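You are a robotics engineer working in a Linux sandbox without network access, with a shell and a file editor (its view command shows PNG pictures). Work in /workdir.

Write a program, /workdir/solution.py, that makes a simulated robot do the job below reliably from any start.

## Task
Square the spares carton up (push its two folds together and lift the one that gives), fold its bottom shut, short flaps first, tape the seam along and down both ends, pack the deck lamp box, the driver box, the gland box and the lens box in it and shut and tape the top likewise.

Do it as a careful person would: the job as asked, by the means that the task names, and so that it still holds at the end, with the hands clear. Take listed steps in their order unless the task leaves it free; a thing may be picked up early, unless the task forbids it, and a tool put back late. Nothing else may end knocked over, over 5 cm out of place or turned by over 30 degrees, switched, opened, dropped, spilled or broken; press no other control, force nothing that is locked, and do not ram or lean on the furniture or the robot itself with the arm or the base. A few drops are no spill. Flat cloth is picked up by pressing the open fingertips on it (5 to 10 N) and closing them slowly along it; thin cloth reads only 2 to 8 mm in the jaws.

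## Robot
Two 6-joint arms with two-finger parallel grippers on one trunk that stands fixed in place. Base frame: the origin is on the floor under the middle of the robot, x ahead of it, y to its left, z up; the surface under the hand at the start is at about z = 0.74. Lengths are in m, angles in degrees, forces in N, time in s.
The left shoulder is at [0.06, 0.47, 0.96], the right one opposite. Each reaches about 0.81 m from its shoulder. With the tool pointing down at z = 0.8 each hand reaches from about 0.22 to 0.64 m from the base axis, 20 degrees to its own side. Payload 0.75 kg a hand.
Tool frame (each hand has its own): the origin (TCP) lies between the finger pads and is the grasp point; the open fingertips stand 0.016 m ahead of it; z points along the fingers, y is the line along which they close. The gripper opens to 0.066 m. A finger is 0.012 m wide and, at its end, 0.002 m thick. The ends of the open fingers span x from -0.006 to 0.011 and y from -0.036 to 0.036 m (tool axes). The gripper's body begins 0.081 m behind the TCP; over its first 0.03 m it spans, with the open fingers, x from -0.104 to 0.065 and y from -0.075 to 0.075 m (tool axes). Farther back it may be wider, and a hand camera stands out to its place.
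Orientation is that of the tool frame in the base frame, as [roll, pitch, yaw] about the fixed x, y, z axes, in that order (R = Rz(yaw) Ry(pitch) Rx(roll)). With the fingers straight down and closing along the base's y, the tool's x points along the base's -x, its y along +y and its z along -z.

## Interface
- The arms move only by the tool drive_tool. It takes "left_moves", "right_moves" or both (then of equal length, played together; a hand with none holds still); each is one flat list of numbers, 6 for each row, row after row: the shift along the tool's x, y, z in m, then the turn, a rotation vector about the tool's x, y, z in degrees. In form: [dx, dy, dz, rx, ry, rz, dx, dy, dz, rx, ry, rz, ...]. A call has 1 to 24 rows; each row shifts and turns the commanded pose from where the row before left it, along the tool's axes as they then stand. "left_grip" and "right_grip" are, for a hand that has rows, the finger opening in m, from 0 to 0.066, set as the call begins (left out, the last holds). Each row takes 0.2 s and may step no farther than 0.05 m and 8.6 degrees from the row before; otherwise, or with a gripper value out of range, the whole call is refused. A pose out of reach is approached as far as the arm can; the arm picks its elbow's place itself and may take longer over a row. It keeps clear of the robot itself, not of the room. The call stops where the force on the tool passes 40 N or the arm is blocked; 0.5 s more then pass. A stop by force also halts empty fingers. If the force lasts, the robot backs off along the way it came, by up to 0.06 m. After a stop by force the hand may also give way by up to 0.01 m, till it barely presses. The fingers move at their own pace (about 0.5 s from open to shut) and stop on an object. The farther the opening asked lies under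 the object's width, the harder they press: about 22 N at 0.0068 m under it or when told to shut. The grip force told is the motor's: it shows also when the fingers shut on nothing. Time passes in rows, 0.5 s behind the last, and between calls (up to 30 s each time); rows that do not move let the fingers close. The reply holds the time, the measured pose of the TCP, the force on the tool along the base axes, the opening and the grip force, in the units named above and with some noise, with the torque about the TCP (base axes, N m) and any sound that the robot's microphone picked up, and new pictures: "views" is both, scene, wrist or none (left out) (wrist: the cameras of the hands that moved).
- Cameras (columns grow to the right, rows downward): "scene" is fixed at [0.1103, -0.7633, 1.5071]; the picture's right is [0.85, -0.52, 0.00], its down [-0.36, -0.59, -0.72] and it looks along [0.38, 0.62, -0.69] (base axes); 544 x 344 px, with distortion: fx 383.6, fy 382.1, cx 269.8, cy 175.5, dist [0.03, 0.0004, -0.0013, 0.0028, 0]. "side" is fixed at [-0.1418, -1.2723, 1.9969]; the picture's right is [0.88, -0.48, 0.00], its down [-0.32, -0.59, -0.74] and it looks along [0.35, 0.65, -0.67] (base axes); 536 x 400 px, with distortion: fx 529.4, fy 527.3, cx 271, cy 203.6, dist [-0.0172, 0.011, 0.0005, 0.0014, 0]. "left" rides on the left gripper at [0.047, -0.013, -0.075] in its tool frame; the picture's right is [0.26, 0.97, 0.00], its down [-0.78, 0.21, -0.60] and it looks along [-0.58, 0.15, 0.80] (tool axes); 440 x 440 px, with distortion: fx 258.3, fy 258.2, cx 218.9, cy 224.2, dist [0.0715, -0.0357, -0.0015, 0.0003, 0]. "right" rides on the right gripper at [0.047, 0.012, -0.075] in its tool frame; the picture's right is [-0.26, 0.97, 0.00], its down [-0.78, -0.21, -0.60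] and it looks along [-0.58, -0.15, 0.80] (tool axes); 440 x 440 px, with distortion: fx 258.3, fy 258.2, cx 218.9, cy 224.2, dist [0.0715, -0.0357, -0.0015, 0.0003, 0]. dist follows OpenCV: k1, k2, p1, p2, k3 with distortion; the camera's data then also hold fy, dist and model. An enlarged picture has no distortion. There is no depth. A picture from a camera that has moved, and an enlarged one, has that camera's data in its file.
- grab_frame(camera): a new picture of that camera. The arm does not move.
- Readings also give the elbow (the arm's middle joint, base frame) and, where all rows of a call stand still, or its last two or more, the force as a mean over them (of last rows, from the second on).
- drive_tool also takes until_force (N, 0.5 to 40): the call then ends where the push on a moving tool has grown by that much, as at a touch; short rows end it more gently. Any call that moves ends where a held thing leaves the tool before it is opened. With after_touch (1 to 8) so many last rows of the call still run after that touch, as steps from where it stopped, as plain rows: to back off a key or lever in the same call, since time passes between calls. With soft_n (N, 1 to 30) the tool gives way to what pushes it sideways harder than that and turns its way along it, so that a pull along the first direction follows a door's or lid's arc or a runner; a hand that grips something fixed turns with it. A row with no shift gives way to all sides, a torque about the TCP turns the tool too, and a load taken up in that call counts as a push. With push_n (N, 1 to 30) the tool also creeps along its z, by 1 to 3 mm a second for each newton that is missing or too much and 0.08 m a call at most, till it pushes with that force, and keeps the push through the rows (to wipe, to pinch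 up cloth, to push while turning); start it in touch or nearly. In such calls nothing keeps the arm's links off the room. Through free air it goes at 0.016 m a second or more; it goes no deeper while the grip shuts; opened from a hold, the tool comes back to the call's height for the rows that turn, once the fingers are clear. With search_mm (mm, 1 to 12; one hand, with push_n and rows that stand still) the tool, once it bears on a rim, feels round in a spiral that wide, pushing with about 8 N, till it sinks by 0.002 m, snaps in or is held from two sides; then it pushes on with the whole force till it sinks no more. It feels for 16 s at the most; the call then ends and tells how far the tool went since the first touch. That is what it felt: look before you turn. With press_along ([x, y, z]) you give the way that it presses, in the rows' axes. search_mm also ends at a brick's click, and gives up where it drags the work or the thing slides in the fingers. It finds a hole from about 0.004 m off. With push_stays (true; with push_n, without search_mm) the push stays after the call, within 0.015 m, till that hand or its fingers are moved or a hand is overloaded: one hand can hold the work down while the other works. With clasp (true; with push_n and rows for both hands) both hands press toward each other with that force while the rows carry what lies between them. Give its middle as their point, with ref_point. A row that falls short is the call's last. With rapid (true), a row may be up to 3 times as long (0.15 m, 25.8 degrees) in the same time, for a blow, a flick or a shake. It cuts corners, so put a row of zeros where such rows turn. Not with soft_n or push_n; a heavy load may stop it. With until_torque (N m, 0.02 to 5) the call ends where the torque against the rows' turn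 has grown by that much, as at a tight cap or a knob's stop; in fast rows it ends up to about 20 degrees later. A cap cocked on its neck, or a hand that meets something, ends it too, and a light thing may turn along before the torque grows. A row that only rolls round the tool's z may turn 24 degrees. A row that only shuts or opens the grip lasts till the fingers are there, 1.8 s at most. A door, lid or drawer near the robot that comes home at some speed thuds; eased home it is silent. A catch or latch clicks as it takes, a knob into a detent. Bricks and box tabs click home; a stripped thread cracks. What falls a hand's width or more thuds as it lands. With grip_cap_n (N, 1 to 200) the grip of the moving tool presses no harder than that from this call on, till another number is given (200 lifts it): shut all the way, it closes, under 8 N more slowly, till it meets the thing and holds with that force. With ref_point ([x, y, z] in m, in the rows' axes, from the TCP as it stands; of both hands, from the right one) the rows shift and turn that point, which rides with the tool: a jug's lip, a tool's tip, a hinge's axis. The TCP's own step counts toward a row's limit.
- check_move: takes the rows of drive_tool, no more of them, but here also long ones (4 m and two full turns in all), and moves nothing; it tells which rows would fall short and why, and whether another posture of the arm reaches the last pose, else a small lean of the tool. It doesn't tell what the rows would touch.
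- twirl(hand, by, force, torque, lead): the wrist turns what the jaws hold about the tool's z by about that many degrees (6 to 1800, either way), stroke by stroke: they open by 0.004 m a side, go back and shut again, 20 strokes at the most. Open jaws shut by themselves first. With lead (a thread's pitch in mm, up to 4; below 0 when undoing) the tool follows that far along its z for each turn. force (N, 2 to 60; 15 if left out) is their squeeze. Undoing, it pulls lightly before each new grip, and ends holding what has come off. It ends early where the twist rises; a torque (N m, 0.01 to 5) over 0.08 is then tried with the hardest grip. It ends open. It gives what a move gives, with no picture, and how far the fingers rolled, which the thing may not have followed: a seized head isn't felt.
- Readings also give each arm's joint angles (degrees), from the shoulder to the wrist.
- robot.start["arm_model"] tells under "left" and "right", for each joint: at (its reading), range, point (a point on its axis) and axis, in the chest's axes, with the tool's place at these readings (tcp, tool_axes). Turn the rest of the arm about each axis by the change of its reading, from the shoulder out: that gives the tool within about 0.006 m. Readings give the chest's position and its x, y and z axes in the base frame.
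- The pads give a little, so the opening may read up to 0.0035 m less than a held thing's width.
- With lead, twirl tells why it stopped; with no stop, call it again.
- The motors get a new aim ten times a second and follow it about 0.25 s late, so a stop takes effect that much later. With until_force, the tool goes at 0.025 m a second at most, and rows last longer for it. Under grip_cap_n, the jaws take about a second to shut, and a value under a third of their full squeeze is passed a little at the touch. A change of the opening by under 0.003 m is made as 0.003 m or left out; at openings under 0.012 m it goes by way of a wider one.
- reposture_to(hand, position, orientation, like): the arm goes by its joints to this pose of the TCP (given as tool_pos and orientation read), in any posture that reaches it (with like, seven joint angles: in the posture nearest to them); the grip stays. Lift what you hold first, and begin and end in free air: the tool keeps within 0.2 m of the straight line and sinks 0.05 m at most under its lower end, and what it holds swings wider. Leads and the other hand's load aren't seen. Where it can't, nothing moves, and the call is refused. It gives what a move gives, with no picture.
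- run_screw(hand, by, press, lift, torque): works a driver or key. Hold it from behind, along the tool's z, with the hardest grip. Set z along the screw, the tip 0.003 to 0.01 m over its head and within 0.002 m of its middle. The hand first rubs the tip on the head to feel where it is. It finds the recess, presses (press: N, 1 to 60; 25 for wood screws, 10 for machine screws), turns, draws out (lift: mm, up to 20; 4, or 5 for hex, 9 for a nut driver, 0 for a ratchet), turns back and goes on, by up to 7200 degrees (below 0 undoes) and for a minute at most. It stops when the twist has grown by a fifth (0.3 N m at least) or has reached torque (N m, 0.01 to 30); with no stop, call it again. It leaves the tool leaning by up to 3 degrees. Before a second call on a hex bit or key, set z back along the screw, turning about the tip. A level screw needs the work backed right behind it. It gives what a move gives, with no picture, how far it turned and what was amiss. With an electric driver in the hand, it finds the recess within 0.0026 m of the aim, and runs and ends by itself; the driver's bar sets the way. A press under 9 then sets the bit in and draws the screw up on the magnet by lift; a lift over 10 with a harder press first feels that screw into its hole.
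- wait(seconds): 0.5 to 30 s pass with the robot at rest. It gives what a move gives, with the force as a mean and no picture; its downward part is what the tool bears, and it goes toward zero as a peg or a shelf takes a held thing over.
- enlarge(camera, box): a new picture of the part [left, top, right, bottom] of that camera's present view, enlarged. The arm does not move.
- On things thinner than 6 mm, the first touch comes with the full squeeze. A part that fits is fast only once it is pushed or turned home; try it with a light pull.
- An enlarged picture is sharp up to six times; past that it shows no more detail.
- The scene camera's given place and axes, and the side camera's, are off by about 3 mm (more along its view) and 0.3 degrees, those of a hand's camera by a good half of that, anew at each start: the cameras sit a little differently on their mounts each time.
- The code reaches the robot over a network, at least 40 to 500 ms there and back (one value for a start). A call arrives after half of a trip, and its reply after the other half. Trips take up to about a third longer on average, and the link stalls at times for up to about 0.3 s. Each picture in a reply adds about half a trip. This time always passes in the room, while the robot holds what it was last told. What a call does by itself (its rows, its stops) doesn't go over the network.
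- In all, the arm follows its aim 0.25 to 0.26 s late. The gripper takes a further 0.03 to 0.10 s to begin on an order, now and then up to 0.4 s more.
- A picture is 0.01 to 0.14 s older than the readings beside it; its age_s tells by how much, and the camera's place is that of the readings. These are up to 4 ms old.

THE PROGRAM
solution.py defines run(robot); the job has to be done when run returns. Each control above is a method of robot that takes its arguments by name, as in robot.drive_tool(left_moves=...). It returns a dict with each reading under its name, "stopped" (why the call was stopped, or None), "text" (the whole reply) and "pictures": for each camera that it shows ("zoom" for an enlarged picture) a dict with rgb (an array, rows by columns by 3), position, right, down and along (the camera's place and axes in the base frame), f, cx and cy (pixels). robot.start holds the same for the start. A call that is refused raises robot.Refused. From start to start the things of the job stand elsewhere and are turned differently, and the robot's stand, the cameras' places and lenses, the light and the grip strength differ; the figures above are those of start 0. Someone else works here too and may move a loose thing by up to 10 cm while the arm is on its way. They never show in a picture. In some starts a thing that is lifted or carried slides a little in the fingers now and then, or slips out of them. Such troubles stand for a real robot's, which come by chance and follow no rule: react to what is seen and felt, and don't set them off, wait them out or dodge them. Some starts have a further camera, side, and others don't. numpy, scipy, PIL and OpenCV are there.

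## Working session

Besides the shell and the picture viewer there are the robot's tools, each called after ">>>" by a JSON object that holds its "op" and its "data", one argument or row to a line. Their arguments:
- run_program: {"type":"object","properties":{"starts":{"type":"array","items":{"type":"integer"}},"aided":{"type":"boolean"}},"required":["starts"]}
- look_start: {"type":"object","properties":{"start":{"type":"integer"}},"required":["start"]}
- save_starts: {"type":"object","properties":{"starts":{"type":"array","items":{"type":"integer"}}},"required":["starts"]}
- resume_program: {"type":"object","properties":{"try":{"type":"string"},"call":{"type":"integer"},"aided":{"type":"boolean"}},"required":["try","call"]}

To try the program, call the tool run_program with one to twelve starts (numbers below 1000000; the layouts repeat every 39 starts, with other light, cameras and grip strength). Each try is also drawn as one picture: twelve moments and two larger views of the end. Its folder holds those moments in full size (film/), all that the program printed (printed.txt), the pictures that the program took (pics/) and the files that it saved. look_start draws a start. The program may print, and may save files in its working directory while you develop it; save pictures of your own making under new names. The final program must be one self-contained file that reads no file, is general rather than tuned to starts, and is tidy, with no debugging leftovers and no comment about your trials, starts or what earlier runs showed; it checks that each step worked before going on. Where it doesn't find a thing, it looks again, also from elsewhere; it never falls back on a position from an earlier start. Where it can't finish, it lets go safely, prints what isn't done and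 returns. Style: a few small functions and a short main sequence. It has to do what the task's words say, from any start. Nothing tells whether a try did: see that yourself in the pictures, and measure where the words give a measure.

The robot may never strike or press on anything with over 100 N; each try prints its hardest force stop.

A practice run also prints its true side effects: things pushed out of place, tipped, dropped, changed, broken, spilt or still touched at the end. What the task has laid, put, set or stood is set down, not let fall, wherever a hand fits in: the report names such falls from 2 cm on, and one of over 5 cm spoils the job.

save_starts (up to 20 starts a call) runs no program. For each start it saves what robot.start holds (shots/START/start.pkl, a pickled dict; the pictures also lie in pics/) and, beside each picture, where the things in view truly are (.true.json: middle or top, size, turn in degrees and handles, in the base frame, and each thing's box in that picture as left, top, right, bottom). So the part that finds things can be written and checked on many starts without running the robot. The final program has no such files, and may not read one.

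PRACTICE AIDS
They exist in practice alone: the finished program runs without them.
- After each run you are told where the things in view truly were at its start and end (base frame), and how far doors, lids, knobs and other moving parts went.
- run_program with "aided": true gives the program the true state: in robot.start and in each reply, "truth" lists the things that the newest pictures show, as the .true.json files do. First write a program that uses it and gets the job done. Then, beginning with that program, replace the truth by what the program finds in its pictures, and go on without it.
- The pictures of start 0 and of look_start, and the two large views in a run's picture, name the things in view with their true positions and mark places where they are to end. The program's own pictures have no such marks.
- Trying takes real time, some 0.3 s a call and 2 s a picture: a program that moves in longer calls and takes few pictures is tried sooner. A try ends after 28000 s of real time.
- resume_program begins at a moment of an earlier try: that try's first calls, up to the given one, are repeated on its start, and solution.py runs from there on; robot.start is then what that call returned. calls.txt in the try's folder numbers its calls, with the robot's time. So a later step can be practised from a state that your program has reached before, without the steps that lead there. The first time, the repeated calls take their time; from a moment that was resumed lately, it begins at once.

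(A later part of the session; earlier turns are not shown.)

```bash
cd /workdir/dev; cat job.py main.py
```

```text
# ----------------------------------------------------------------- the job

def draw_back(rig):
    """Loosen the empty hands, and take both back and up."""
    for hand in HANDS:
        if not rig.holds(hand):
            rig.release(hand, min(rig.width(hand) + 0.012, OPEN))
    for hand in HANDS:
        point, axes = rig.at(hand)
        with suppress(Failed):
            if point[2] < 1.05:
                back = (point - 0.03 * axes[:, 2], axes)
                rig.move(**{hand: [back, up(back, 0.15)]}, step=0.02)


def clear_hands(rig):
    """Draw the hands back, and put what they still hold where it was taken from."""
    for _ in range(3):
        draw_back(rig)
        with suppress(Failed):
            if rig.holds("left"):
                set_box_down(rig, rig.arms["left"].taken_from)
            if rig.holds("right"):
                return_gun(rig)
            return
    raise Failed("what a hand holds couldn't be put back")


def tried(rig, step, *arguments):
    """What the step gives; None, and the hands clear, if it broke off."""
    try:
        return step(rig, *arguments)
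    except Failed as trouble:
        print(f"Broke off: {trouble}.")
        clear_hands(rig)
        return None


def park_boxes(rig, places):
    """Clear the table's middle; the boxes are looked for anew after any trouble, and at the end."""
    for _ in range(10):
        boxes = find_boxes(rig, BOXES)
        waiting = [name for name in boxes if boxes[name][1] < PARKING_Y - 0.035]
        if not waiting:
            return
        for name in sorted(waiting, key=lambda name: (not surely_reached(box_grasps, name, boxes[name]), -boxes[name][1])):
            boxes[name] = tried(rig, park, name, boxes, places)
            if boxes[name] is None:
                break
    raise Failed("the boxes couldn't be put aside")


def open_up(rig, flat, place):
    carton = flat
    for _ in range(8):
        if carton.shear < -75:
            carton = flat = see_flat(rig, flat)
            if not flat.near(place, (0.014, 0.025, 7)):
                tried(rig, drag_flat, flat, place)
                flat = Carton(LYING, *place, -90)
                continue
        tried(rig, square_up, carton)
        carton = see_carton(rig, *[Carton(LYING, *carton.place, shear) for shear in (0, -40, -70, -86)])
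        if abs(carton.shear) < 12:
            return carton
    raise Failed("the carton couldn't be squared up")


def turn_over(rig, carton, *places):
    """Give the carton a quarter turn for each place."""
    first = carton.stance
    for _ in range(len(places) + 3):
        place = places[carton.stance - first]
        tried(rig, tumble, carton, place)
        carton = see_carton(rig, Carton(carton.stance + 1, *place), carton)
        if carton.stance == first + len(places):
            return carton
    raise Failed("the carton couldn't be turned over")


def bring(rig, carton, place, slack=1):
    """Slide the carton to the place, or carry it once a flap is down; each try aims off by what the last one missed."""
    goal, close = place, vec(0.012, 0.02, 3)
    for tries in range(6):
        if carton.near(place, (slack + tries / 6) * close):
            return carton
        tried(rig, slide if max(carton.flaps[:2]) < 20 else partial(tumble, turn=0), carton, goal)
        carton = see_carton(rig, Carton(carton.stance, *goal, 0, *carton.flaps), carton)
        goal = place + np.clip(goal - carton.place, -1.5 * close, 1.5 * close)
    raise Failed("the carton couldn't be slid into place")


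def fold_shut(rig, carton, place):
    """Fold the short flaps, then the long ones, till those lean in far enough for one hand to hold them both."""
    for tries in range(8):
        *short, far, near = carton.flaps
        if min(far, near) > 42 - tries:
            return bring(rig, carton, place, 1.6)
        carton = bring(rig, carton, place, 2 if max(short) > 20 else 1)
        if min(short) < 65 and max(far, near) < 20:
            tried(rig, fold_short_flaps, carton)
            expected = [carton.folded(angle, far, near) for angle in (88, 40)]
        elif near <= 42 - tries:
            angles = [50] if tried(rig, fold_long_flap, carton, "right") else [near, 25]
            expected = [carton.folded(88, far, angle) for angle in angles]
        else:
            angles = [50] if tried(rig, fold_long_flap, carton, "left") else [far, 25]
            expected = [carton.folded(88, angle, near) for angle in angles]
        carton = see_carton(rig, *expected)
    raise Failed("the flaps couldn't be folded shut")


def hold_gun(rig, homes):
    """Take the gun up; one that has fallen badly is first fetched home and turned onto its side plate."""
    misses = 0
    for _ in range(10):
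        place = find_gun(rig)
        if homes and (place is None or misses > 1):
            tried(rig, fetch_gun, homes[0])
            misses = 0
        elif place is not None:
            tried(rig, take_gun, place, homes)
            misses += 1
        if rig.holds("right"):
            return
    raise Failed("the tape gun couldn't be picked up")


def tidy_gun(rig, homes):
    """See that the gun lies where it was found."""
    for _ in range(4):
        place = find_gun(rig)
        if place is not None and steps_between(on_gun(place), homes[0], 0.022, 13) == 1:
            return
        hold_gun(rig, homes)
        tried(rig, return_gun)
    raise Failed("the tape gun couldn't be put back")


def tape(rig, carton, place):
    homes = []
    for _ in range(5):
        hold_gun(rig, homes)
        tried(rig, lay_tape, carton)
        tidy_gun(rig, homes)
        carton = see_carton(rig, carton.folded(88, 90, 90), carton.folded(88, 48, 48))
        if is_taped(rig, carton):
            return carton
        carton = fold_shut(rig, carton, place)
    raise Failed("the seam couldn't be taped")


def pack_box(rig, name, waiting, carton, places):
    """Pack a box, if it is found on the table; one that lies badly for that is first stood by the left arm."""
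    for _ in range(6):
        carton = bring(rig, carton, places.packing, 1.3)
        rig.go_home("right")
        boxes = find_boxes(rig, [name], carton)
        if name not in boxes:
            break
        if not surely_reached(packing_grasps, name, boxes[name]):
            tried(rig, park, name, find_boxes(rig, waiting, carton) | boxes, places)
            continue
        packed, carton = tried(rig, pack, name, boxes[name], carton), see_carton(rig, carton)
        if packed:
            break
    return carton


def pack_boxes(rig, carton, places):
    missing = list(BOXES)
    for _ in range(3):
        for i, name in enumerate(missing):
            carton = pack_box(rig, name, missing[i:], carton, places)
        rig.go_home("right")
        inside = boxes_inside(rig, carton)
        missing = [name for name in BOXES if name not in inside]
        if not missing:
            return carton
    raise Failed(f"the {' and the '.join(missing)} couldn't be packed")


PARTS = ("squaring the carton up", "shutting its bottom", "taping its bottom", "packing the boxes",
         "shutting its top", "taping its top")


def job(rig):
    """The whole job; yields after each of its parts."""
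    flat = Carton(LYING, *calibrate(rig) + (0, 0, 90), -90)
    places = Places(find_table_edge(rig))
    park_boxes(rig, places)
    yield (carton := open_up(rig, flat, places.squaring))
    carton = turn_over(rig, carton, places.bottom_up)
    yield (carton := fold_shut(rig, carton, places.taping))
    yield (carton := tape(rig, carton, places.taping))
    carton = turn_over(rig, carton, places.on_side, places.upright)
    yield (carton := pack_boxes(rig, bring(rig, carton, places.packing), places))
    yield (carton := fold_shut(rig, carton, places.taping))
    yield tape(rig, carton, places.taping)


def run(robot):
    rig, done = Rig(robot), 0
    try:
        for done, _ in enumerate(job(rig), 1):
            print(f"Done: {PARTS[done - 1]}.")
    except (Failed, robot.Refused) as trouble:
        print(f"Gave up: {trouble}. Not done: {', '.join(PARTS[done:])}.")
        with suppress(Failed, robot.Refused):
            clear_hands(rig)
```

```bash
cd /workdir/dev; cat sight.py survey.py things.py
```

```text
# ------------------------------------------------------------------- sight

SPANS = (40, 28, 18, 12, 8, 5, 4)
# The open fingers as the right camera sees them, at unit distance, and their usual colour (logarithms).
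FINGERS = ([(0.325, -0.315, 1), (0.95, -0.285, 1), (0.95, 0.92, 1), (0.33, -0.205, 1)],
           [(-0.335, -0.15, 1), (-0.29, -0.07, 1), (-0.505, 0.95, 1), (-0.95, 0.95, 1), (-0.95, 0.19, 1)])
FINGER_COLOUR = vec(0.045, 0, -0.04)


class View:
    """A hand camera's picture, and how far off that camera may be from where it is said to be.
    The colours are balanced by the cast that the grey fingers had in this and in all earlier pictures."""

    def __init__(self, picture, hand, q, casts):
        self.eye = vec(*picture["position"])
        self.axes = np.column_stack([picture[key] for key in ("right", "down", "along")])
        self.lens = np.array([[picture["f"], 0, picture["cx"]],
                              [0, picture.get("fy", picture["f"]), picture["cy"]], [0, 0, 1]])
        self.dist = vec(*picture.get("dist", [0] * 5))
        self.hand, self.q, self.read = hand, q, (self.eye, self.axes)
        self.doubt, self.off = np.repeat((0.4, 0.003), 3), np.zeros(6)
        self.rgb = cv2.GaussianBlur(picture["rgb"].astype(np.float32), (0, 0), 0.8) + 2
        fingers = np.any([self.covered(self.eye + np.multiply(corners, (MIRROR[hand], 1, 1)) @ self.axes.T) for corners in FINGERS], 0)
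        casts.append(np.median(np.log(self.rgb[fingers] / self.rgb[fingers, 1:2]), 0))
        self.rgb *= np.exp(FINGER_COLOUR - np.median(casts, 0))
        red, green, blue = np.log(self.rgb).transpose(2, 0, 1)
        self.tint, self.hue = red - blue, red - 2 * green + blue
        self.hide(fingers)

    def correct(self, errors):
        eye, self.axes = corrected(self.hand, self.q, errors, self.read)
        self.eye, self.off = eye + self.axes @ errors[9:], np.zeros(6)

    def camera(self, off=None):
        off = self.off if off is None else off
        return self.eye + off[3:], spin(off[:3]) @ self.axes

    def pixels(self, points):
        eye, axes = self.camera()
        local = (points - eye) @ axes
        x, y = np.moveaxis(local[..., :2] / np.maximum(local[..., 2:], 1e-3), -1, 0)
        k1, k2, p1, p2, _ = self.dist
        r2 = np.minimum(x * x + y * y, 1.8)
        gain = 1 + k1 * r2 + k2 * r2 * r2
        return (self.lens[0, 2] + self.lens[0, 0] * (x * gain + 2 * p1 * x * y + p2 * (r2 + 2 * x * x)),
                self.lens[1, 2] + self.lens[1, 1] * (y * gain + 2 * p2 * x * y + p1 * (r2 + 2 * y * y)))

    def sample(self, image, points):
        """The image's values where the points appear; NaN outside it."""
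        columns, rows = self.pixels(points)
        return ndimage.map_coordinates(image, [rows, columns], order=1, cval=np.nan)

    def covered(self, corners):
        """The pixels that a convex thing covers."""
        hull = cv2.convexHull(np.column_stack(self.pixels(corners.reshape(-1, 3))).astype(np.int32))
        return cv2.fillConvexPoly(np.zeros(self.rgb.shape[:2], np.uint8), hull, 1) > 0

    def hide(self, pixels):
        self.rgb[pixels], self.tint[pixels], self.hue[pixels] = 2, 0, 0

    def card(self):
        """1 on card or tape, 0 on other things, NaN on the dark robot."""
        return self.unless_robot(np.clip((self.tint - 0.35) / 0.2, 0, 1) * (np.abs(self.hue + 0.1) < 0.3))

    def unless_robot(self, image):
        light, grey = self.rgb.max(2), np.hypot(self.tint, self.hue)
        robot = (light < 45) & (grey < 0.6) | (light < 85) & (grey < 0.25)
        return np.where(ndimage.binary_dilation(ndimage.binary_opening(robot, iterations=3), iterations=2), np.nan, image)

    def colour(self, tint, hue, least):
        """1 where the picture has more than the least share of this colour."""
        share = (self.tint * tint + self.hue * hue - 1.5 * np.abs(self.tint * hue - self.hue * tint)) / (tint ** 2 + hue ** 2)
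        return np.clip((share - least) / 0.15, 0, 1) * (self.rgb.max(2) > 35)

    def thing(self, near, browner=0.5):
        """1 on what is unlike the table around the place, unless it is just somewhat browner, as card is."""
        ring = vec(*near[:2], TABLE) + [radius * heading(az) for radius in (0.07, 0.1, 0.13) for az in range(0, 360, 10)]
        layers = (self.tint, self.hue, np.log(self.rgb.max(2)))
        table = np.array([self.sample(layer, ring) for layer in layers]).T
        table = table[(np.abs(table[:, :2] - (0.3, -0.1)) < 0.17).all(1)]
        if len(table) < 6:
            return np.zeros_like(self.tint)
        tint, hue, light = (layer - level for layer, level in zip(layers, np.median(table, 0)))
        unlike = np.max([tint / browner, -tint / 0.16, np.abs(hue) / 0.22, light / 0.35], 0)
        return self.unless_robot(np.clip(2 * unlike - 1.5, 0, 1))


def panel(corner, one, other):
    return np.array([corner, corner + one, corner + one + other, corner + other])


def block(middle, axes, size):
    """The six faces of a cuboid."""
    e = (axes * size).T
    return np.array([panel(middle - e.sum(0) / 2 + far * e[i], e[i - 1], e[i - 2])
                     for i in range(3) for far in (0, 1)])


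def drum(middle, axes, radius, length):
    """A cylinder about the third axis."""
    return np.concatenate([block(middle, axes @ spin(Z * angle), (2 * radius, 0.398 * radius, length))
                           for angle in np.arange(0, 180, 22.5)])


def hits(panels, eye, rays):
    """For each ray the multiple of it at which it first meets a panel; infinite if it meets none."""
    one, other = panels[:, 1] - panels[:, 0], panels[:, 3] - panels[:, 0]
    inverse = np.linalg.inv(np.stack([one, other, np.cross(one, other)], -1))
    start, along = np.einsum("fij,fj->fi", inverse, eye - panels[:, 0]), np.einsum("fij,nj->nfi", inverse, rays)
    far = -start[:, 2] / np.where(along[..., 2] == 0, 1e-12, along[..., 2])
    at = start[:, :2] + far[..., None] * along[..., :2]
    return np.where((far > 0) & (np.abs(at - 0.5) <= 0.5).all(-1), far, np.inf).min(1)


def edge_points(panels, count=14):
    edges = np.roll(panels, -1, 1) - panels
    points = panels[:, :, None] + edges[:, :, None] * ((np.arange(count) + 0.5) / count)[:, None]
    return points.reshape(-1, 3), np.repeat(edges.reshape(-1, 3), count, 0)


def match_outline(view, image, panels, span):
    """Where the thing's outline lies in the image, searched within span pixels of the model's."""
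    eye, axes = view.camera()
    points, edges = edge_points(panels)
    rays, across = points - eye, np.cross(points - eye, edges)
    length = np.linalg.norm(across, axis=1) / np.linalg.norm(rays, axis=1)
    across /= (length * view.lens[0, 0] + 1e-12)[:, None]
    ahead, behind = (np.isfinite(hits(panels, eye, rays + k * across)) for k in (1, -1))
    index = np.flatnonzero((ahead != behind) & (points[:, 0] > BODY_EDGE[0] + 0.01))
    across = across[index] * np.where(behind[index], 1, -1)[:, None]
    steps = np.arange(-span - 4, span + 5)
    values = view.sample(image, points[index, None] + across[:, None] * steps[:, None])
    windows = np.lib.stride_tricks.sliding_window_view(values, 9, axis=1)
    contrast = np.nan_to_num(windows @ vec(1, 1, 1, 1, 0, -1, -1, -1, -1) / 4)
    best = np.argmax(contrast - 0.3 * np.abs(steps[4:-4]) / span, 1)
    rows = np.arange(len(index))
    found, in_sight = contrast[rows, best] > 0.55, np.isfinite(windows[:, span]).all(1)
    offset = np.nan_to_num(steps[4 + best] + windows[rows, best, 2:7].sum(1) - 2.5)
    normals = np.cross(rays[index] + across * offset[:, None], edges[index])
    normals /= np.linalg.norm(normals, axis=1, keepdims=True)
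    weight = length[index] / np.linalg.norm(rays[index], axis=1)
    good = found & in_sight & (np.abs(offset) < 2.2)
    return index[found], normals[found] @ axes, np.sqrt(weight[found]), weight[good].sum(), weight[in_sight].sum()


def fit(views, images, model, guess, spread, spans=SPANS):
    """Model values, refined with the cameras, whose outline fits the images; and the share of it that does."""
    count, doubts = len(guess), np.concatenate([spread] + [view.doubt for view in views])
    x = np.concatenate([np.zeros(count)] + [view.off / view.doubt for view in views])
    for span in spans:
        panels = model(guess + x[:count] * spread)
        matches = [match_outline(view, image, panels, span) for view, image in zip(views, images)]

        def misfit(x):
            points, parts = edge_points(model(guess + x[:count] * spread))[0], [x]
            for view, off, (index, normals, weight, _, _) in zip(views, (x * doubts)[count:].reshape(-1, 6), matches):
                eye, axes = view.camera(off)
                local = (points[index] - eye) @ axes
                error = view.lens[0, 0] * (local * normals).sum(1) / np.linalg.norm(local, axis=1)
                parts.append(0.8 * weight * error / (1 + (4 * error / span) ** 2) ** 0.25)
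            return np.concatenate(parts)

        x = least_squares(misfit, x, method="lm", max_nfev=5 * (len(x) + 1), diff_step=None).x
        for view, off in zip(views, (x * doubts)[count:].reshape(-1, 6)):
            view.off = off
    good, in_sight = np.sum([match[3:] for match in matches], 0)
    return guess + x[:count] * spread, good / (in_sight + 0.2)


# ------------------------------------------------------------------ survey

FLAP = 0.076
ERROR_SIZES = vec(0.9, 0.6, 0.6, 2.7, 2.7, 2.7, 0.005, 0.005, 0.003, 0.0018, 0.0018, 0.0018)


def flat_model(place):
    """The flat carton; its place is that of the middle of its lower long wall."""
    middle, f, u = vec(*place[:2], TABLE), heading(place[2]), heading(place[2] + 90)
    return np.array([panel(middle - half * f + start * u + low * Z, 2 * half * f, length * u + rise * Z)
                     for half, start, low, length, rise in (
                         (0.127, -0.108, 0.002, 0.216, 0), (0.123, -0.036, 0.0105, 0.142, -0.005),
                         (0.127, -0.258, 0.011, 0.216, 0.002), (0.123, -0.256, 0.006, 0.142, -0.005),
                         (0.05, -0.261, 0.007, 0.372, -0.003))])


def flat_middle(place):
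    return vec(*place[:2], TABLE) - 0.075 * heading(place[2] + 90)


def plan(views, images, height, cell, low=(0.05, -0.9), high=(0.8, 0.45)):
    """The images as seen from above on a level, and the places of the cells."""
    places = np.stack(np.meshgrid(*[np.arange(a, b, cell) for a, b in zip(low, high)], TABLE + height), -1)[:, :, 0]
    values = np.array([view.sample(image, places) for view, image in zip(views, images)])
    known = np.isfinite(values).sum(0)
    return np.where(known, np.nansum(values, 0) / np.maximum(known, 1), np.nan), places


def find_patch(seen, places, size, yaws):
    """Middle and turn of the rectangle that best fits what is seen from above."""
    cell = places[0, 1, 0] - places[0, 0, 0]
    half = int(0.8 * max(size) / cell)
    x, y = np.meshgrid(*[np.arange(-half, half + 1) * cell] * 2)
    best = (-np.inf,)
    for yaw in yaws:
        beyond = np.maximum(np.abs(x * cos(yaw) + y * sin(yaw)) - size[0] / 2,
                            np.abs(y * cos(yaw) - x * sin(yaw)) - size[1] / 2)
        kernel = (beyond < 0) * 2.0 - (beyond < 0.2 * min(size))
        score = cv2.filter2D(np.nan_to_num(seen - 0.5), -1, kernel / (beyond < 0).sum())
        best = max(best, (score.max(), *places.reshape(-1, 3)[score.argmax()][:2], yaw))
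    return vec(*best[1:])


def spot_flat(views):
    rough = find_patch(*plan(views, [view.card() for view in views], 0.01, 0.01), (0.25, 0.37), range(-48, 60, 6))
    return rough + 0.075 * heading(rough[2] + 90)


def viewing_pose(hand, target, az, el, roll, distance):
    """Tool pose from which the hand's camera sees the target, above the fingers, from that direction."""
    sight = vec(-0.7, -0.15 * MIRROR[hand], 0.7)
    axes = aim(az, el, roll) @ spin(unit(np.cross(sight, Z)) * np.degrees(np.arccos(unit(sight)[2])))
    return target - axes @ (unit(sight) * distance + vec(0.047, 0.012 * MIRROR[hand], -0.075)), axes


def nearest_viewing_pose(hand, target, az, el, distance):
    """The pose with the most similar view that the arm reaches with ease."""
    def reached(change):
        pose = viewing_pose(hand, target, az + change[0], el + change[1], 0, distance + change[2] / 400)
        return pose if stretch(hand, pose) < REACH - 0.015 and best_posture(hand, [pose])[0] > 5 else None

    changes = sorted(itertools.product(range(-60, 61, 10), range(-24, 13, 6), range(-16, 81, 16)), key=norm)
    for pose in filter(None, map(reached, changes)):
        return pose
    raise Failed(f"a place is out of the {hand} camera's sight")


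def viewpoints(hand, target, count):
    """Poses in free air that see the target with the wrist in the most different postures."""
    options = []
    for turn, el, roll, distance in itertools.product((-50, -25, 0, 25, 50), (42, 58, 75), range(-135, 225, 45),
                                                      (0.36, 0.44, 0.52)):
        pose = viewing_pose(hand, target, azimuth(target - SHOULDER[hand]) + turn, el, roll, distance)
        wrist = pose[0] - HAND * pose[1][:, 2]
        room, q = best_posture(hand, [pose])
        if room > 10 and abs(q[4]) > 20 and min(pose[0][2] + 0.06, wrist[2]) > 0.99 and 0.22 < pose[0][0] < 0.47 > wrist[0]:
            options.append((np.r_[q, distance * 500, el], pose))
    chosen = [min(options, key=lambda o: o[0][6] - o[0][7])]
    while len(chosen) < count:
        chosen.append(max(options, key=lambda o: min(norm((o[0] - c[0])[3:6] * (1, 1.5, 0.7)) for c in chosen)
                          - 0.6 * o[0][6] + o[0][7]))
    return [pose for _, pose in sorted(chosen, key=lambda o: o[0][5])]


def arm_errors(views, place):
    """Errors of both arms, and the flat carton's place, that make the views fitted to it agree."""
    middle, sizes = flat_middle(place), np.concatenate([ERROR_SIZES, ERROR_SIZES, (0.05, 0.05, 10)])
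    seen = [view.camera() for view in views]

    def misfit(x):
        values, parts = x * sizes, [x]
        for view, (eye, axes) in zip(views, seen):
            view.correct(values[:12] if view.hand == "left" else values[12:24])
            turn = view.axes @ axes.T
            error = np.concatenate([turn_of(turn @ spin(-Z * values[26])) / 0.6,
                                    (view.eye + turn @ (middle - eye) - flat_middle(place + values[24:])) / 0.0015])
            parts.append(error / (1 + error @ error / 12) ** 0.25)
        return np.concatenate(parts)

    x = least_squares(misfit, np.zeros(27)).x
    agreeing = np.linalg.norm(misfit(x)[27:].reshape(-1, 6), axis=1) < 5
    return (x * sizes)[:12], (x * sizes)[12:24], place + (x * sizes)[24:], agreeing


def loose_fit(view, place):
    """Fit a view of an uncalibrated hand to the flat carton."""
    view.doubt, image, tries = np.repeat((4, 0.02), 3), view.card(), []
    for guess in (place, spot_flat([view])):
        eye, axes = view.camera(np.zeros(6))
        turn = spin(Z * (place[2] - guess[2]))
        shift = flat_middle(place) + turn @ (eye - flat_middle(guess)) - eye
        view.off = np.concatenate([turn_of(turn), shift])
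        tries.append((fit([view], [image], flat_model, place, np.full(3, 1e-6))[1] - 0.01 * len(tries), view.off))
    quality, view.off = max(tries, key=lambda t: t[0])
    view.doubt = np.repeat((0.5, 0.002), 3)
    return quality


def calibrate(rig):
    """Find the flat carton and, from pictures of it, how far the arms truly are from their readings."""
    for hand in HANDS:
        rig.reposture(hand, HOME[hand])
    for az, el in ((20, 66), (45, 60), (0, 60)):
        rig.reposture("right", viewing_pose("right", vec(0.38, -0.28, TABLE), az, el, 0, 0.47))
        place, views = spot_flat([rig.look("right")]), []
        for hand in ("right", "left"):
            for pose in viewpoints(hand, flat_middle(place), 6):
                rig.reposture(hand, pose)
                views.append(rig.look(hand))
            rig.reposture(hand, HOME[hand])
        good = [view for view in views if loose_fit(view, place) > 0.85]
        *errors, place, agreeing = arm_errors(good, place)
        if all(sum(view.hand == hand for view in itertools.compress(good, agreeing)) >= 4 for hand in HANDS):
            for hand, values in zip(HANDS, errors):
                rig.arms[hand].errors = values
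                rig.arms[hand].reset(rig.reading)
            return place
    raise Failed("the flat carton wasn't found")


# ------------------------------------------------------------------ things

LYING, BOTTOM_UP, ON_SIDE, UPRIGHT = range(4)
MIDDLE_HEIGHT = (0.077, 0.127, 0.077, 0.053)
BOXES = {"deck lamp box": vec(0.052, 0.052, 0.042), "driver box": vec(0.075, 0.046, 0.03),
         "gland box": vec(0.066, 0.05, 0.032), "lens box": vec(0.088, 0.044, 0.026)}
GUN_HEIGHT, ROLLER, GUN_GRASP = TABLE + 0.029, vec(0.1415, -0.05, 0), tips(vec(-0.042, -0.018, -0.023), aim(0, 95, 180))
END = {"left": 1, "right": -1}
PARKING_Y = 0.285


class Places:
    """Where the work is done: x, y and the carton's heading; farther out where the table's edge is."""

    def __init__(self, edge):
        out = max(edge - 0.18, 0) / 2
        self.squaring, self.bottom_up, self.on_side, self.upright, self.packing = out * X + (
            (0.33, -0.03, 90), (0.335, -0.05, 90), (0.355, -0.06, 95), (0.335, -0.04, 95), (0.335, 0.035, 100))
        self.taping = vec(0.315, -0.146, 113) + out * vec(1, 0.38, 165)
        self.parking = np.arange(max(edge + 0.045, 0.285), 0.605, 0.002)


class Carton:
    """Where the carton is, and how many quarter turns it has made about its long side."""

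    def __init__(self, stance, x, y, az, shear=0.0, *flaps):
        self.stance, self.place, self.az, self.shear, self.flaps = stance, vec(x, y, az), az, shear, flaps or (0, 0, 0, 0)
        self.along, self.across = heading(az), heading(az - 90)
        self.rim = MIDDLE_HEIGHT[stance] + 0.05

    def at(self, along, across, height):
        return vec(*self.place[:2], TABLE + height) + along * self.along + across * self.across

    def near(self, place, tolerance):
        return norm((self.place - place) / tolerance) < 1

    def folded(self, short, far, near):
        return Carton(self.stance, *self.place, 0, short, short, far, near)

    def model(self):
        across, rise = (self.along * sin(self.shear) + axis * cos(self.shear) for axis in (self.across, Z))
        if self.stance in (LYING, ON_SIDE):
            width = 0.254 if self.stance == LYING else 0.179
            return block(self.at(0, width / 2 - 0.127, 0) + 0.0775 * rise,
                         np.column_stack([self.along, self.across, rise]), (0.229, width, 0.155))
        hinges = [(end * 0.113 * self.along, 0.074 * across) for end in (1, -1)]
        hinges += [(end * 0.077 * across, 0.112 * self.along) for end in (1, -1)]
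        flaps = [panel(self.at(0, 0, self.rim) + out - half, 2 * half, FLAP * (Z * cos(angle) - unit(out) * sin(angle)))
                 for (out, half), angle in zip(hinges, self.flaps)]
        body = block(self.at(0, 0, self.rim / 2 + 0.001), np.column_stack([self.along, across, Z]), (0.229, 0.155, self.rim + 0.002))
        return np.concatenate([body, flaps])

    def toward(self, place, share):
        return Carton(self.stance, *(self.place + share * (vec(*place) - self.place)))


def gun_model(middle, axes):
    roll = drum(middle + axes @ vec(0.034, 0.0095, 0), axes, 0.053, 0.05)
    handle = block(middle + axes @ vec(-0.089, -0.018, 0), axes, (0.129, 0.022, 0.034))
    tape = panel(middle + axes @ vec(0.074, 0.044, -0.024), axes @ vec(0.072, -0.082, 0), axes @ vec(0, 0, 0.048))
    return np.concatenate([roll, handle, [tape]])
```

```bash
cd /workdir/dev; cat find.py; cat /tmp/ub.py; cat /tmp/ua.py; cat aid.py
```

```text
# ------------------------------------------------------------------- finding

RED, ORANGE, BLUE, GREEN = (1.15, 1.0, 0.18), (1.5, -0.45, 0.45), (-1.05, 0, 0.25), (-0.5, -1.05, 0.2)
TAPE, ROLL = (1.5, -0.45, 0.35), (1.5, -0.2, 0.45)
COLOURS = {"lens box": RED, "deck lamp box": BLUE, "gland box": ORANGE, "driver box": GREEN}


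def patches(view, image, height, size, low, high):
    """Middles of the strongest patches of about that size on a level."""
    seen, places = plan([view], [image], height, 0.005, low, high)
    seen = ndimage.gaussian_filter(np.nan_to_num(seen), size / 0.015, mode="constant")
    peaks = (seen == ndimage.maximum_filter(seen, 15)) & (seen > 0.015)
    return places[peaks][np.argsort(-seen[peaks])[:3], :2]


def surroundings(last, low, high):
    """Where to search: around the place where a thing was last seen, if there is one."""
    return (low, high) if last is None else (last[:2] - 0.15, last[:2] + 0.15)


def face_points(face, count):
    one, other = np.meshgrid(*[np.linspace(0.03, 0.97, count)] * 2)
    return face[0] + one.reshape(-1, 1) * (face[1] - face[0]) + other.reshape(-1, 1) * (face[3] - face[0])


def best_fit(views, images, model, guesses, spread, spans=SPANS, enough=0.88):
    """Values and quality of the best of the fits from several guesses."""
    best = (None, -1)
    for guess in guesses:
        best = max(best, fit([copy.copy(view) for view in views], images, model, guess, spread, spans), key=lambda f: f[1])
        if best[1] > enough:
            break
    return best


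def glimpses(name, view, last=None):
    """Places on the table at which the box's colour shows."""
    return patches(view, view.colour(*COLOURS[name]), BOXES[name][2], 0.06, *surroundings(last, (0.15, -0.35), (0.76, 0.42)))


def spot_box(name, view, last=None):
    """Place and turn of a box on the table, if the view shows it."""
    size, colours = BOXES[name], {other: view.colour(*colour) for other, colour in COLOURS.items()}
    others = ndimage.binary_opening(np.argmax([np.full_like(view.tint, 0.5), colours[name], *colours.values()], 0) > 1)

    def model(place):
        return block(vec(*place[:2], TABLE + size[2] / 2), spin(Z * place[2]), size)

    for near in glimpses(name, view, last):
        things, scale = view.thing(near), view.lens[0, 0] / norm(view.eye - vec(*near, TABLE)) / 1000
        image = np.where(ndimage.binary_dilation(others, iterations=2), 0, things)
        seen, places = plan([view], [image], size[2] * 0.7, 0.003, near - 0.07, near + 0.07)
        seen[np.linalg.norm(places[..., :2] - near, axis=2) > 0.066] = 0
        rough = find_patch(seen, places, size[:2] + 0.008, range(0, 180, 15))
        guesses = [rough + (0, 0, turn) for turn in (0, 90, 45)] + [vec(*near, rough[2])]
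        place, quality = best_fit([view], [image], model, guesses if last is None else [*guesses, last],
                                  vec(0.02, 0.02, 30), [int(mm * scale) + 3 for mm in (16, 10, 6, 3, 2)])
        top = face_points(model(place)[-1], 16)
        if quality > 0.6 and np.isfinite(view.sample(things, 1.1 * top - 0.1 * top.mean(0))).mean() > (0.93 if last is None else 0.7):
            shares = {other: np.nanmean(view.sample(colour, top)) for other, colour in colours.items()}
            if max(shares, key=shares.get) == name and np.mean(view.sample(view.tint, top) < 0.22) > 0.25:
                return place
    return None


def spot_gun(view, last=None):
    """Place and turn of the tape gun on the table, if the view shows it."""
    def model(place):
        return gun_model(vec(*place[:2], GUN_HEIGHT), spin(Z * place[2]))

    colours = np.maximum(view.colour(*RED), view.colour(*ORANGE))
    for near in patches(view, colours, 0.04, 0.1, *surroundings(last, (0.18, -0.9), (0.72, -0.3))):
        image, scale = view.thing(near, 0.3), view.lens[0, 0] / norm(view.eye - vec(*near, TABLE)) / 1000

        def handle(yaw):
            points = vec(*near, TABLE + 0.04) + np.linspace((-0.18, -0.027, 0), (-0.075, -0.027, 0), 12) @ spin(Z * yaw).T
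            return np.nansum(view.sample(colours + 0.3 * image, points))

        yaw = max(range(-180, 180, 4), key=handle)
        guess = vec(*near, yaw) - spin(Z * yaw) @ vec(0.034, 0.0095, 0)
        guesses = [guess + (0, 0, turn) for turn in (0, 8, -8)]
        place, quality = best_fit([view], [image], model, guesses if last is None else [last, *guesses],
                                  vec(0.02, 0.02, 15), [int(mm * scale) + 3 for mm in (25, 14, 8, 4, 2)], 0.7)
        if quality > (0.68 if last is None else 0.5):
            return place
    return None


def open_fingers(rig, *hands):
    if any(rig.width(hand) < OPEN - 0.005 for hand in hands):
        rig.grip(**{hand: OPEN for hand in hands})


def look_at(rig, target, distance, **directions):
    """Views of the target by the named hands, each along its azimuth and elevation."""
    rig.travel(**{hand: [nearest_viewing_pose(hand, target, *direction, distance)] for hand, direction in directions.items()})
    open_fingers(rig, *directions)
    return [rig.look(hand) for hand in directions]


def views_from_both_sides(rig, target):
    for az, el, distance in ((58, 50, 0.43), (42, 60, 0.46), (70, 45, 0.46)):
        try:
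            views = look_at(rig, target, distance, left=(-az, el), right=(az, el))
        except Failed:
            rig.go_home(*HANDS)
        else:
            yield views


def find_table_edge(rig):
    """How far ahead the table begins."""
    for y, az in ((0.15, -50), (0.25, -20), (0.1, -75)):
        view, = look_at(rig, vec(0.36, y, TABLE), 0.48, left=(az, 62))
        seen, places = plan([view], [view.tint], 0, 0.004, (0.11, 0.12), (0.4, 0.38))
        rise = np.convolve(np.median(np.nan_to_num(seen), 0), np.repeat((0.2, -0.2), 5), "valid")
        if rise.max() > 0.12:
            return places[0, rise.argmax() + 5, 0] - 0.002
    raise Failed("the table's edge wasn't found")


def find_boxes(rig, names, carton=None):
    """Places of the named boxes. Where a colour shows but no whole box, that spot is looked at from other sides."""
    sights = [(0.38, 0.15, -50), (0.42, 0.25, -80), (0.48, 0.05, -60), (0.44, 0.25, -15), (0.3, 0.05, -70),
              (0.42, -0.08, -75), (0.54, 0.2, -35)]
    boxes, sights, hints = {}, sights[1:] + sights[:1] if carton else sights, {}
    while sights and len(boxes) < len(names):
        x, y, az = next((spots for name, spots in hints.items() if spots and name not in boxes), sights).pop(0)
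        view, = look_at(rig, vec(x, y, TABLE), 0.48, left=(az, 62))
        if carton:
            view.hide(view.covered(carton.model()))
        for name in set(names) - set(boxes):
            if (place := spot_box(name, view)) is not None:
                boxes[name] = place
            elif name not in hints and len(spots := glimpses(name, view)):
                hints[name] = [(*spots[0], az) for az in (-85, -120, -45)]
    return boxes


def gun_views(rig):
    """Views of the table to the right of the carton."""
    for x, y, az in ((0.42, -0.6, -10), (0.44, -0.36, 25), (0.4, -0.7, -35), (0.3, -0.5, 0), (0.58, -0.5, 0)):
        yield look_at(rig, vec(x, y, TABLE), 0.44, right=(az, 64))[0]


def find_gun(rig):
    """Place and turn of the tape gun, if it lies on its side plate."""
    return next((place for place in map(spot_gun, gun_views(rig)) if place is not None), None)


def carved(views, colour, places):
    """Which places have the colour in all the views that show them, and in two at least."""
    values = np.array([view.sample(view.unless_robot(view.colour(*colour)), places) for view in views])
    return ~(values < 0.5).any(0) & ((values >= 0.5).sum(0) > 1)


def spot_handle(views, near):
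    """The middle and the axes of the gun's handle, the first toward the roll, however the gun lies."""
    def axes(values):
        return spin(Z * values[3]) @ spin(-Y * values[4]) @ spin(X * values[5])

    places = vec(*near, TABLE) + np.moveaxis(np.mgrid[-0.22:0.22:0.005, -0.22:0.22:0.005, -0.02:0.3:0.005], 0, -1)
    labels, roll = ndimage.label(carved(views, RED, places))[0], places[carved(views, ROLL, places)]
    for label in np.flatnonzero(np.bincount(labels.ravel()) > 200)[1:]:
        points = places[labels == label]
        spreads, ways = zip(*[np.linalg.eigh(np.cov((points * kept).T)) for kept in ((1, 1, 1), (1, 1, 0))])
        if spreads[0][2] < 0.025 ** 2:
            continue
        values, quality = best_fit(
            views, [view.unless_robot(view.colour(*RED)) for view in views],
            lambda values: block(values[:3], axes(values), (0.129, 0.022, 0.034)),
            [vec(*points.mean(0), azimuth(way[:, 2]), np.degrees(np.arcsin(way[2, 2])), turn) for way in ways for turn in (0, 90)],
            vec(0.01, 0.01, 0.01, 10, 15, 15), (14, 8, 5, 4))
        ahead, behind = (np.sum(np.linalg.norm(roll - values[:3] - far * axes(values)[:, 0], axis=1) < 0.08) for far in (0.12, -0.12))
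        if quality > 0.7 and max(ahead, behind) > 30:
            return values[:3], axes(values) @ spin(Z * 180 * (behind > ahead))
    return None


def find_handle(rig):
    for view in gun_views(rig):
        for near in patches(view, view.colour(*RED), 0.04, 0.06, (0.15, -0.95), (0.8, 0)):
            target = vec(*near, TABLE + 0.04)
            out = azimuth(target - SHOULDER["right"])
            with suppress(Failed):
                views = [look_at(rig, target, 0.46, right=(out + turn, el))[0] for turn, el in ((-50, 55), (0, 82), (50, 55))]
                if handle := spot_handle(views, near):
                    return handle
    raise Failed("the tape gun wasn't found")


def see_held_gun(rig, carton):
    """The right tool's pose on the gun that it holds, as the left camera shows it."""
    def grasp(values):
        return GUN_GRASP[0] + values[:3], aim(0, 95 + values[3], 180)

    def model(values):
        (point, axes), (at, turn) = rig.at("right"), grasp(values)
        return gun_model(point - axes @ turn.T @ at, axes @ turn.T)

    for turn, el in ((0, 35), (-12, 45), (8, 28)):
        view, = look_at(rig, rig.at("right")[0] - 0.04 * Z, 0.45, left=(carton.az + 180 + turn, el))
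        image = view.unless_robot(np.maximum(view.colour(*RED), view.colour(*TAPE)))
        values, quality = best_fit([view], [image], model, [vec(-0.003, 0, 0, el) for el in (3, -8, 13, -20, -33)],
                                   vec(0.005, 0.001, 0.005, 15), (11, 8, 5, 4), 0.55)
        if quality > 0.33 and abs(values[0]) < 0.018:
            return grasp(values)
    raise Failed("the tape gun wasn't seen in the hand")


def off_seam(view, carton, roller):
    """How far aside of the seam the view shows the tape on the roller, whose place is roughly known."""
    def band(image, points, half, margin, reach):
        steps = np.arange(-reach - half - margin, reach + half + margin + 1) / 1000
        profile = np.nanmean(view.sample(image, points[:, None] + steps[:, None] * carton.across), 0)
        scores = np.convolve(profile, np.pad(np.full(2 * half + 1, 1 / (2 * half + 1)), margin, constant_values=-0.5 / margin), "valid")
        return (scores.argmax() - reach) / 1000, scores.max()

    seam, dark = band(-np.log(view.rgb[..., 0]), np.linspace(*[carton.at(along, 0, carton.rim + 0.002) for along in (-0.06, 0)], 12), 1, 4, 14)
    brown = np.clip(view.tint / 0.3 - 0.8, 0, 1) * (np.abs(view.hue + 0.2) < 0.6)
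    tape, clear = band(brown, roller + np.outer(np.linspace(0, 0.04, 20), Z), 24, 8, 36)
    view.scores = seam, dark, tape, clear  # DEV
    if not clear > 0.25:
        raise Failed("the tape gun's roller wasn't seen")
    return (roller - carton.at(0, 0, 0)) @ carton.across + tape - seam * (dark > 0.25)


def see_flat(rig, flat):
    for views in views_from_both_sides(rig, flat.at(-0.075, 0, 0.05)):
        place, quality = best_fit(views, [view.card() for view in views], flat_model,
                                  [flat.place - (0, 0, 90), spot_flat(views)], vec(0.03, 0.03, 10))
        if quality > 0.75:
            return Carton(LYING, *place + (0, 0, 90), -90)
    raise Failed("the flat carton wasn't found")


def see_carton(rig, *expected):
    """The carton as it is, given what it may be like."""
    def fitted(guess):
        values, quality = best_fit(
            views, images, lambda values: Carton(guess.stance, *values).model(),
            [vec(*place, guess.shear, *guess.flaps) for place in (guess.place, rough)],
            vec(0.03, 0.03, 10, 12 if guess.stance == LYING else 2, 6, 6, 12, 12), enough=0.8)
        return Carton(guess.stance, *values), quality

    for views in views_from_both_sides(rig, expected[0].at(0, 0, 0.1)):
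        images = [view.card() for view in views]
        rough = find_patch(*plan(views, images, 0.08, 0.01), (0.25, 0.19), np.arange(-40, 41, 10) + expected[0].az)
        carton, quality = max(map(fitted, expected), key=lambda f: f[1])
        if quality > 0.65:
            return carton
    raise Failed("the carton wasn't found")


def boxes_inside(rig, carton):
    """The boxes whose colours show inside the open carton."""
    floor = face_points(panel(carton.at(-0.09, -0.06, 0.035), 0.18 * carton.along, 0.12 * carton.across), 40)
    found = set()
    for az, el in ((-60, 88), (-20, 82), (-80, 80)):
        view, = look_at(rig, carton.at(0, 0, 0.03), 0.44, left=(az, el))
        shares = {name: np.nanmean(view.sample(view.colour(*colour), floor)) for name, colour in COLOURS.items()}
        rig.shares = shares  # DEV
        found |= {name for name, share in shares.items() if share > 0.012}
        if len(found) == len(BOXES):
            break
    return found


def is_taped(rig, carton):
    """Whether tape lies along the shut seam and down both ends."""
    def share(views, places):
        def looks(view, across):
            points = np.array([carton.at(along, across, carton.rim + height) for along, height in places])
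            return np.array([view.sample(layer, points) for layer in (view.tint, np.log(view.rgb[..., 0]))])

        change = [looks(view, 0) - (looks(view, 0.05) + looks(view, -0.05)) / 2 for view in views]
        return np.mean(np.any([(np.abs(tint) > 0.18) | (light > 0.13) for tint, light in change], 0))

    carton = carton.folded(88, 90, 90)
    views = look_at(rig, carton.at(0, 0, carton.rim), 0.44, left=(carton.az - 180, 45), right=(carton.az - 10, 45))
    fit(views, [view.card() for view in views], lambda place: carton.toward(place, 1).model(), carton.place, vec(0.003, 0.003, 1))
    shares = [share(views, [(along, 0.002) for along in np.linspace(-0.1, 0.1, 21)])]
    shares += [share([view], [(END[view.hand] * 0.115, -depth) for depth in np.linspace(0.008, 0.034, 8)]) for view in views]
    rig.shares = shares  # DEV
    return min(shares) > 0.8
exec(open('/tmp/ua.py').read().split('if __name')[0])
import pickle,os
MOUNT={'left':np.column_stack([(0.26,0.97,0),(-0.78,0.21,-0.60),(-0.58,0.15,0.80)]),'right':np.column_stack([(-0.26,0.97,0),(-0.78,-0.21,-0.60),(-0.58,-0.15,0.80)])}
MOUNT={h:Rotation.from_matrix(m).as_matrix() for h,m in MOUNT.items()}
class Run:
    def __init__(s,run):
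        s.run=run; s.N=nums(run); s.casts={h:[] for h in HANDS}; s.err=None; f='/tmp/cal_%s.pkl'%run
        views=[s.view(n) for n in s.N[:13]]
        if os.path.exists(f): s.err=pickle.load(open(f,'rb')); return
        place=spot_flat(views[:1]); good=[v for v in views[1:] if loose_fit(v,place)>0.85]
        l,r,place,ag=arm_errors(good,place); s.err={'left':l,'right':r}; pickle.dump(s.err,open(f,'wb')); print('cal',place,ag.sum(),l,r)
    def view(s,n):
        v,d=load(s.run,n); h=v.hand; R=v.axes@MOUNT[h].T; R=Rotation.from_matrix(R).as_matrix(); p=v.eye-R@vec(0.047,0.012*MIRROR[h],-0.075)
        v=View(d,h,best_posture(h,[(p,R)])[1],s.casts[h]); v.d=d
        if s.err: v.correct(s.err[h])
        return v
    def see(s,n,*exp):
        global views_from_both_sides
        s.vs=[s.view(n),s.view(n+1)]
        views_from_both_sides=lambda rig,t:[s.vs]
        return see_carton(None,*exp)
    def show(s,c): return np.hstack([draw(v,v.d,c.model()) for v in s.vs])
def tell(c): return '%d %s %.1f sh%.1f %s'%(c.stance,np.round(c.place[:2]*1e3),c.az,c.shear,np.round(c.flaps))
def grid(ims,cols,sc):
    ims=ims+[ims[0]*0]*(-len(ims)%cols)
    cv2.imwrite('/workdir/pics/t.png',cv2.resize(np.vstack([np.hstack(ims[i:i+cols]) for i in range(0,len(ims),cols)]),None,fx=sc,fy=sc,interpolation=cv2.INTER_AREA))
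import sys,json,glob
for f in ('core','sight','survey','things','find','steps','job'): exec(open('/workdir/dev/%s.py'%f).read())
np.set_printoptions(precision=3,suppress=True,linewidth=170)
def load(run,n):
    f=glob.glob('/workdir/runs/%s/pics/%03d_*.json'%(run,n))[0]; d=json.load(open(f)); d['rgb']=cv2.imread(f[:-4]+'png')[:,:,::-1]
    return View(d,f[:-5].split('_')[-1],None,[]),d
def nums(run): return sorted(int(f.split('/')[-1][:3]) for f in glob.glob('/workdir/runs/%s/pics/*.json'%run) if f.split('/')[-1][:3]!='000')
def draw(v,d,panels,col=(0,255,0),im=None):
    im=d["rgb"][:,:,::-1].copy() if im is None else im
    for p in panels:
        u,w=v.pixels(p); cv2.polylines(im,[np.column_stack([u,w]).round().astype(np.int32)],True,col,1,cv2.LINE_AA)
    return im
def sheet(run,ns,cols=4,sc=0.7):
    ims=[]
    for n in ns:
        im=np.ascontiguousarray(load(run,n)[1]['rgb'][:,:,::-1]); im=cv2.resize(im,None,fx=sc,fy=sc); cv2.putText(im,str(n),(3,14),0,0.5,(0,255,255),1); ims.append(im)
    ims+=[ims[0]*0]*(-len(ims)%cols)
    cv2.imwrite('/workdir/pics/t.png',np.vstack([np.hstack(ims[i:i+cols]) for i in range(0,len(ims),cols)]))
if __name__=='__main__':
    run=sys.argv[1]; N=nums(run); ns=eval(sys.argv[2]); print(ns); sheet(run,ns,*[eval(a) for a in sys.argv[3:]])
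def true_carton(b,stance):
    l,r=vec(*b.T['left wall']['centre']),vec(*b.T['right wall']['centre'])
    return Carton(stance,*(l+r)[:2]/2,azimuth(l-r))
def gun_truth(b,G0):
    t=b.T['red tape gun']; c=vec(*t['centre']); hp=vec(*t['handles'][0])
    mk=lambda w: G0@spin(Y*w[1])@spin(vec(w[0],0,w[2]))
    def res(w):
        G=mk(w)
        return np.r_[(c+G@vec(-0.0935,-0.017,0)-hp)/0.0007,(np.degrees(np.arccos(np.clip(G[2,2],-1,1)))-t['tilt'])/0.4,wrap(azimuth(G[:,0])-t['yaw'])*np.hypot(*G[:2,0])/0.4,w/(1.5,60,3)]
    return c,mk(least_squares(res,np.ones(3)).x)
Q=[0]; RIG=[None]
def wrapf(name):
    def deco(g):
        f=globals()[name]
        globals()[name]=lambda *a,**k:g(f,*a,**k); globals()[name].__name__=name
    return deco
def safe(f):
    try: return f()
    except Exception as e: return ''
@wrapf('best_fit')
def _(f,*a,**k):
    r=f(*a,**k); Q[0]=r[1]; return r
@wrapf('spot_box')
def _(f,n,v,*a):
    p=f(n,v,*a); b=RIG[0]; t=b.T.get(n)
    log('  box#%d'%b.n,n[:4],'hover' if a and a[0] is not None else '',*(('NONE',t and t['centre']) if p is None else (mm(p[:2]),'%.0f'%p[2],'q%.2f'%Q[0],safe(lambda:'err %s %.0f t%d'%(mm(p[:2]-t['centre'][:2]),wrap(p[2]-t['yaw']-(90 if n=='gland box' else 0),90 if 'lamp' in n else 180),t['tilt'])))))
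    return p
@wrapf('spot_gun')
def _(f,v,*a):
    p=f(v,*a); b=RIG[0]; t=b.T.get('red tape gun')
    log('  gun#%d'%b.n,'hover' if a and a[0] is not None else '',*(('NONE q%.2f'%Q[0],t and t['centre']) if p is None else (mm(p[:2]),'%.0f'%p[2],'q%.2f'%Q[0],safe(lambda:'err %s %.0f'%(mm(p[:2]-t['centre'][:2]),wrap(p[2]-t['yaw']))))))
    if p is None and a and t and LENIENT: return vec(*t['centre'][:2],t['yaw'])
    return p
def tell_grip(g): z=g[1][:,2]; return '%s el%.0f'%(mm(g[0]),np.degrees(np.arctan2(-z[2],z[0])))
@wrapf('see_held_gun')
def _(f,b,c):
    try: g=f(b,c)
    except Failed:
        if not LENIENT: raise
        g=None
    if 'red tape gun' not in b.T: log('  held#%d'%b.n,tell_grip(g),'q%.2f'%Q[0]); return g
    p,R=b.at('right'); cc,G=gun_truth(b,R@GUN_GRASP[1].T); t=(G.T@(p-cc),G.T@R); rol=lambda g:R@g[1].T@(ROLLER-g[0])
    log('  held#%d'%b.n,g and tell_grip(g),'q%.2f'%Q[0],'true',tell_grip(t),g and mm(np.array([c.along,c.across,Z])@(rol(g)-rol(t))),'w%.1f'%(b.width('right')*1e3))
    return t if LENIENT and (g is None or norm(rol(g)-rol(t))>0.015) else g
@wrapf('see_flat')
def _(f,b,c):
    c=f(b,c); t=b.T.get('spares carton')
    log('  flat#%d'%b.n,mm(c.place[:2]),'%.1f'%c.az,'q%.2f'%Q[0],safe(lambda:'err %s %.1f'%(mm(c.place[:2]-t['centre'][:2]),wrap(c.az-t['yaw']-180)))); return c
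@wrapf('see_carton')
def _(f,b,*e):
    c=f(b,*e); t=safe(lambda:true_carton(b,c.stance))
    log('  carton#%d'%b.n,c.stance,mm(c.place[:2]),'%.1f'%c.az,np.round(c.flaps if c.stance%2 else c.shear).astype(int),'q%.2f'%Q[0],t and 'err %s %.1f'%(mm(c.place[:2]-t.place[:2]),c.az-t.az),state(dict(truth=b.T.values())).split(' c[')[0]); return c
@wrapf('is_taped')
def _(f,b,c):
    r=f(b,c); log('  taped#%d'%b.n,r,np.round(b.shares,2)); return r
def true_roller(b,c):
    cc,G=gun_truth(b,b.at('right')[1]@GUN_GRASP[1].T); t=true_carton(b,c.stance)
    return np.array([t.along,t.across,Z])@(cc+G@ROLLER-t.at(0,0,t.rim+0.002)),np.degrees(np.arcsin(G[2,2]))
@wrapf('off_seam')
def _(f,v,c,p):
    b=RIG[0]; r=None; b.mem['roller']=p; pickle.dump((c.stance,c.place,p),open('roller%03d.pkl'%b.n,'wb'))
    try: r=f(v,c,p); return r
    finally: log('  off#%d'%b.n,r and round(r*1e3),'seam %.0f/%.2f tape %.0f/%.2f'%tuple(vec(*v.scores)*(1e3,1,1e3,1)),safe(lambda:'true %s %.0f'%(mm(true_roller(b,c)[0]),true_roller(b,c)[1])))
@wrapf('tried')
def _(f,b,step,*a):
    log(' >#%d t%.0f'%(b.n,b.reading['t']),getattr(step,'__name__','carry'),*[x for x in a if isinstance(x,str)]); return f(b,step,*a)
@wrapf('clear_hands')
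def _(f,b): log('  CLEAR',sys.exc_info()[1]); return f(b)
@wrapf('tape_second_end')
def _(f,b,r):
    f(b,r); log('  ends',b.heard[-40:])
_nudge=Roller.nudge
def _n2(s,along=0.0,height=0.0):
    r=_nudge(s,along,height); NUD.append('%.0f/%.0f%s%s'%(s.row[0]*1e3,s.row[1]*1e3,'r' if r else '',' w%.1f'%(s.rig.width('right')*1e3) if s.rig.width('right')>0.0223 else '')); return r
Roller.nudge=_n2; NUD=[]
@wrapf('return_gun')
def _(f,b): log('  nudges',', '.join(NUD),'| across',*ACR); NUD.clear(); ACR.clear(); return f(b)
_go=Roller.go; ACR=[]
def _g2(s,*a,**k):
    r=_go(s,*a,**k); x=safe(lambda:'%.0f'%(true_roller(s.rig,s.carton)[0][1]*1e3))
    if not ACR or ACR[-1]!=x: ACR.append(x)
    return r
Roller.go=_g2
LENIENT=False
def cur(b): return Carton(*b.mem['c'])
def keep(b,c): b.mem['c']=(c.stance,*c.place,c.shear,*c.flaps)
def s_cal(b):
    p=calibrate(b); t=b.T.get('spares carton'); keep(b,Carton(LYING,*p+(0,0,90),-90))
    log('  flat',mm(p[:2]),safe(lambda:'err %s %.1f'%(mm(p[:2]-t['centre'][:2]),p[2]-t['yaw']-90)))
def PL(b): return Places(b.mem['edge'])
def s_park(b): b.mem['edge']=find_table_edge(b); log('  edge %.3f'%b.mem['edge']); park_boxes(b,PL(b))
def stage(f,*a):
    def s(b): keep(b,f(b,cur(b),*[getattr(PL(b),n) if n else PL(b) for n in a]))
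    s.__name__=f.__name__; return s
@wrapf('boxes_inside')
def _(f,b,c):
    r=f(b,c); log('  inside#%d'%b.n,len(r),np.round(list(b.shares.values()),3)); return r
def s_packed(b):
    c=true_carton(b,UPRIGHT)
    for m in BOXES:
        d=vec(*b.T[m]['centre'])-c.at(0,0,0); log('   ',m[:4],mm((d@c.along,d@c.across,d[2])),round(wrap(b.T[m]['yaw']-c.az,90)),b.T[m]['tilt'])
ALL=[s_cal,s_park,stage(open_up,'squaring'),stage(turn_over,'bottom_up'),stage(bring,'taping'),stage(fold_shut,'taping'),stage(tape,'taping'),
     stage(turn_over,'on_side','upright'),stage(bring,'packing'),stage(pack_boxes,''),lambda b:safe(lambda:s_packed(b)),stage(bring,'taping'),stage(fold_shut,'taping'),stage(tape,'taping')]
def gun_state(b): t=b.T['red tape gun']; return '%s y%d t%d h%s'%(mm(t['centre']),t['yaw'],t['tilt'],mm(t['handles'][0]))
@wrapf('spot_handle')
def _(f,vs,near):
    r=f(vs,near); b=RIG[0]; pickle.dump(near,open('near%03d.pkl'%b.n,'wb'))
    log('  handle#%d'%b.n,mm(near),r and '%s %s zz%.2f q%.2f'%(mm(r[0]),r[1][:,0].round(2),r[1][2,2],Q[0]),r and safe(lambda:'err %s'%mm(r[0]-0.0045*r[1][:,0]-b.T['red tape gun']['handles'][0])),safe(lambda:gun_state(b))); return r
@wrapf('fetch_gun')
def _(f,b,h):
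    try: return f(b,h)
    finally: log('  fetched#%d'%b.n,safe(lambda:gun_state(b)))
```

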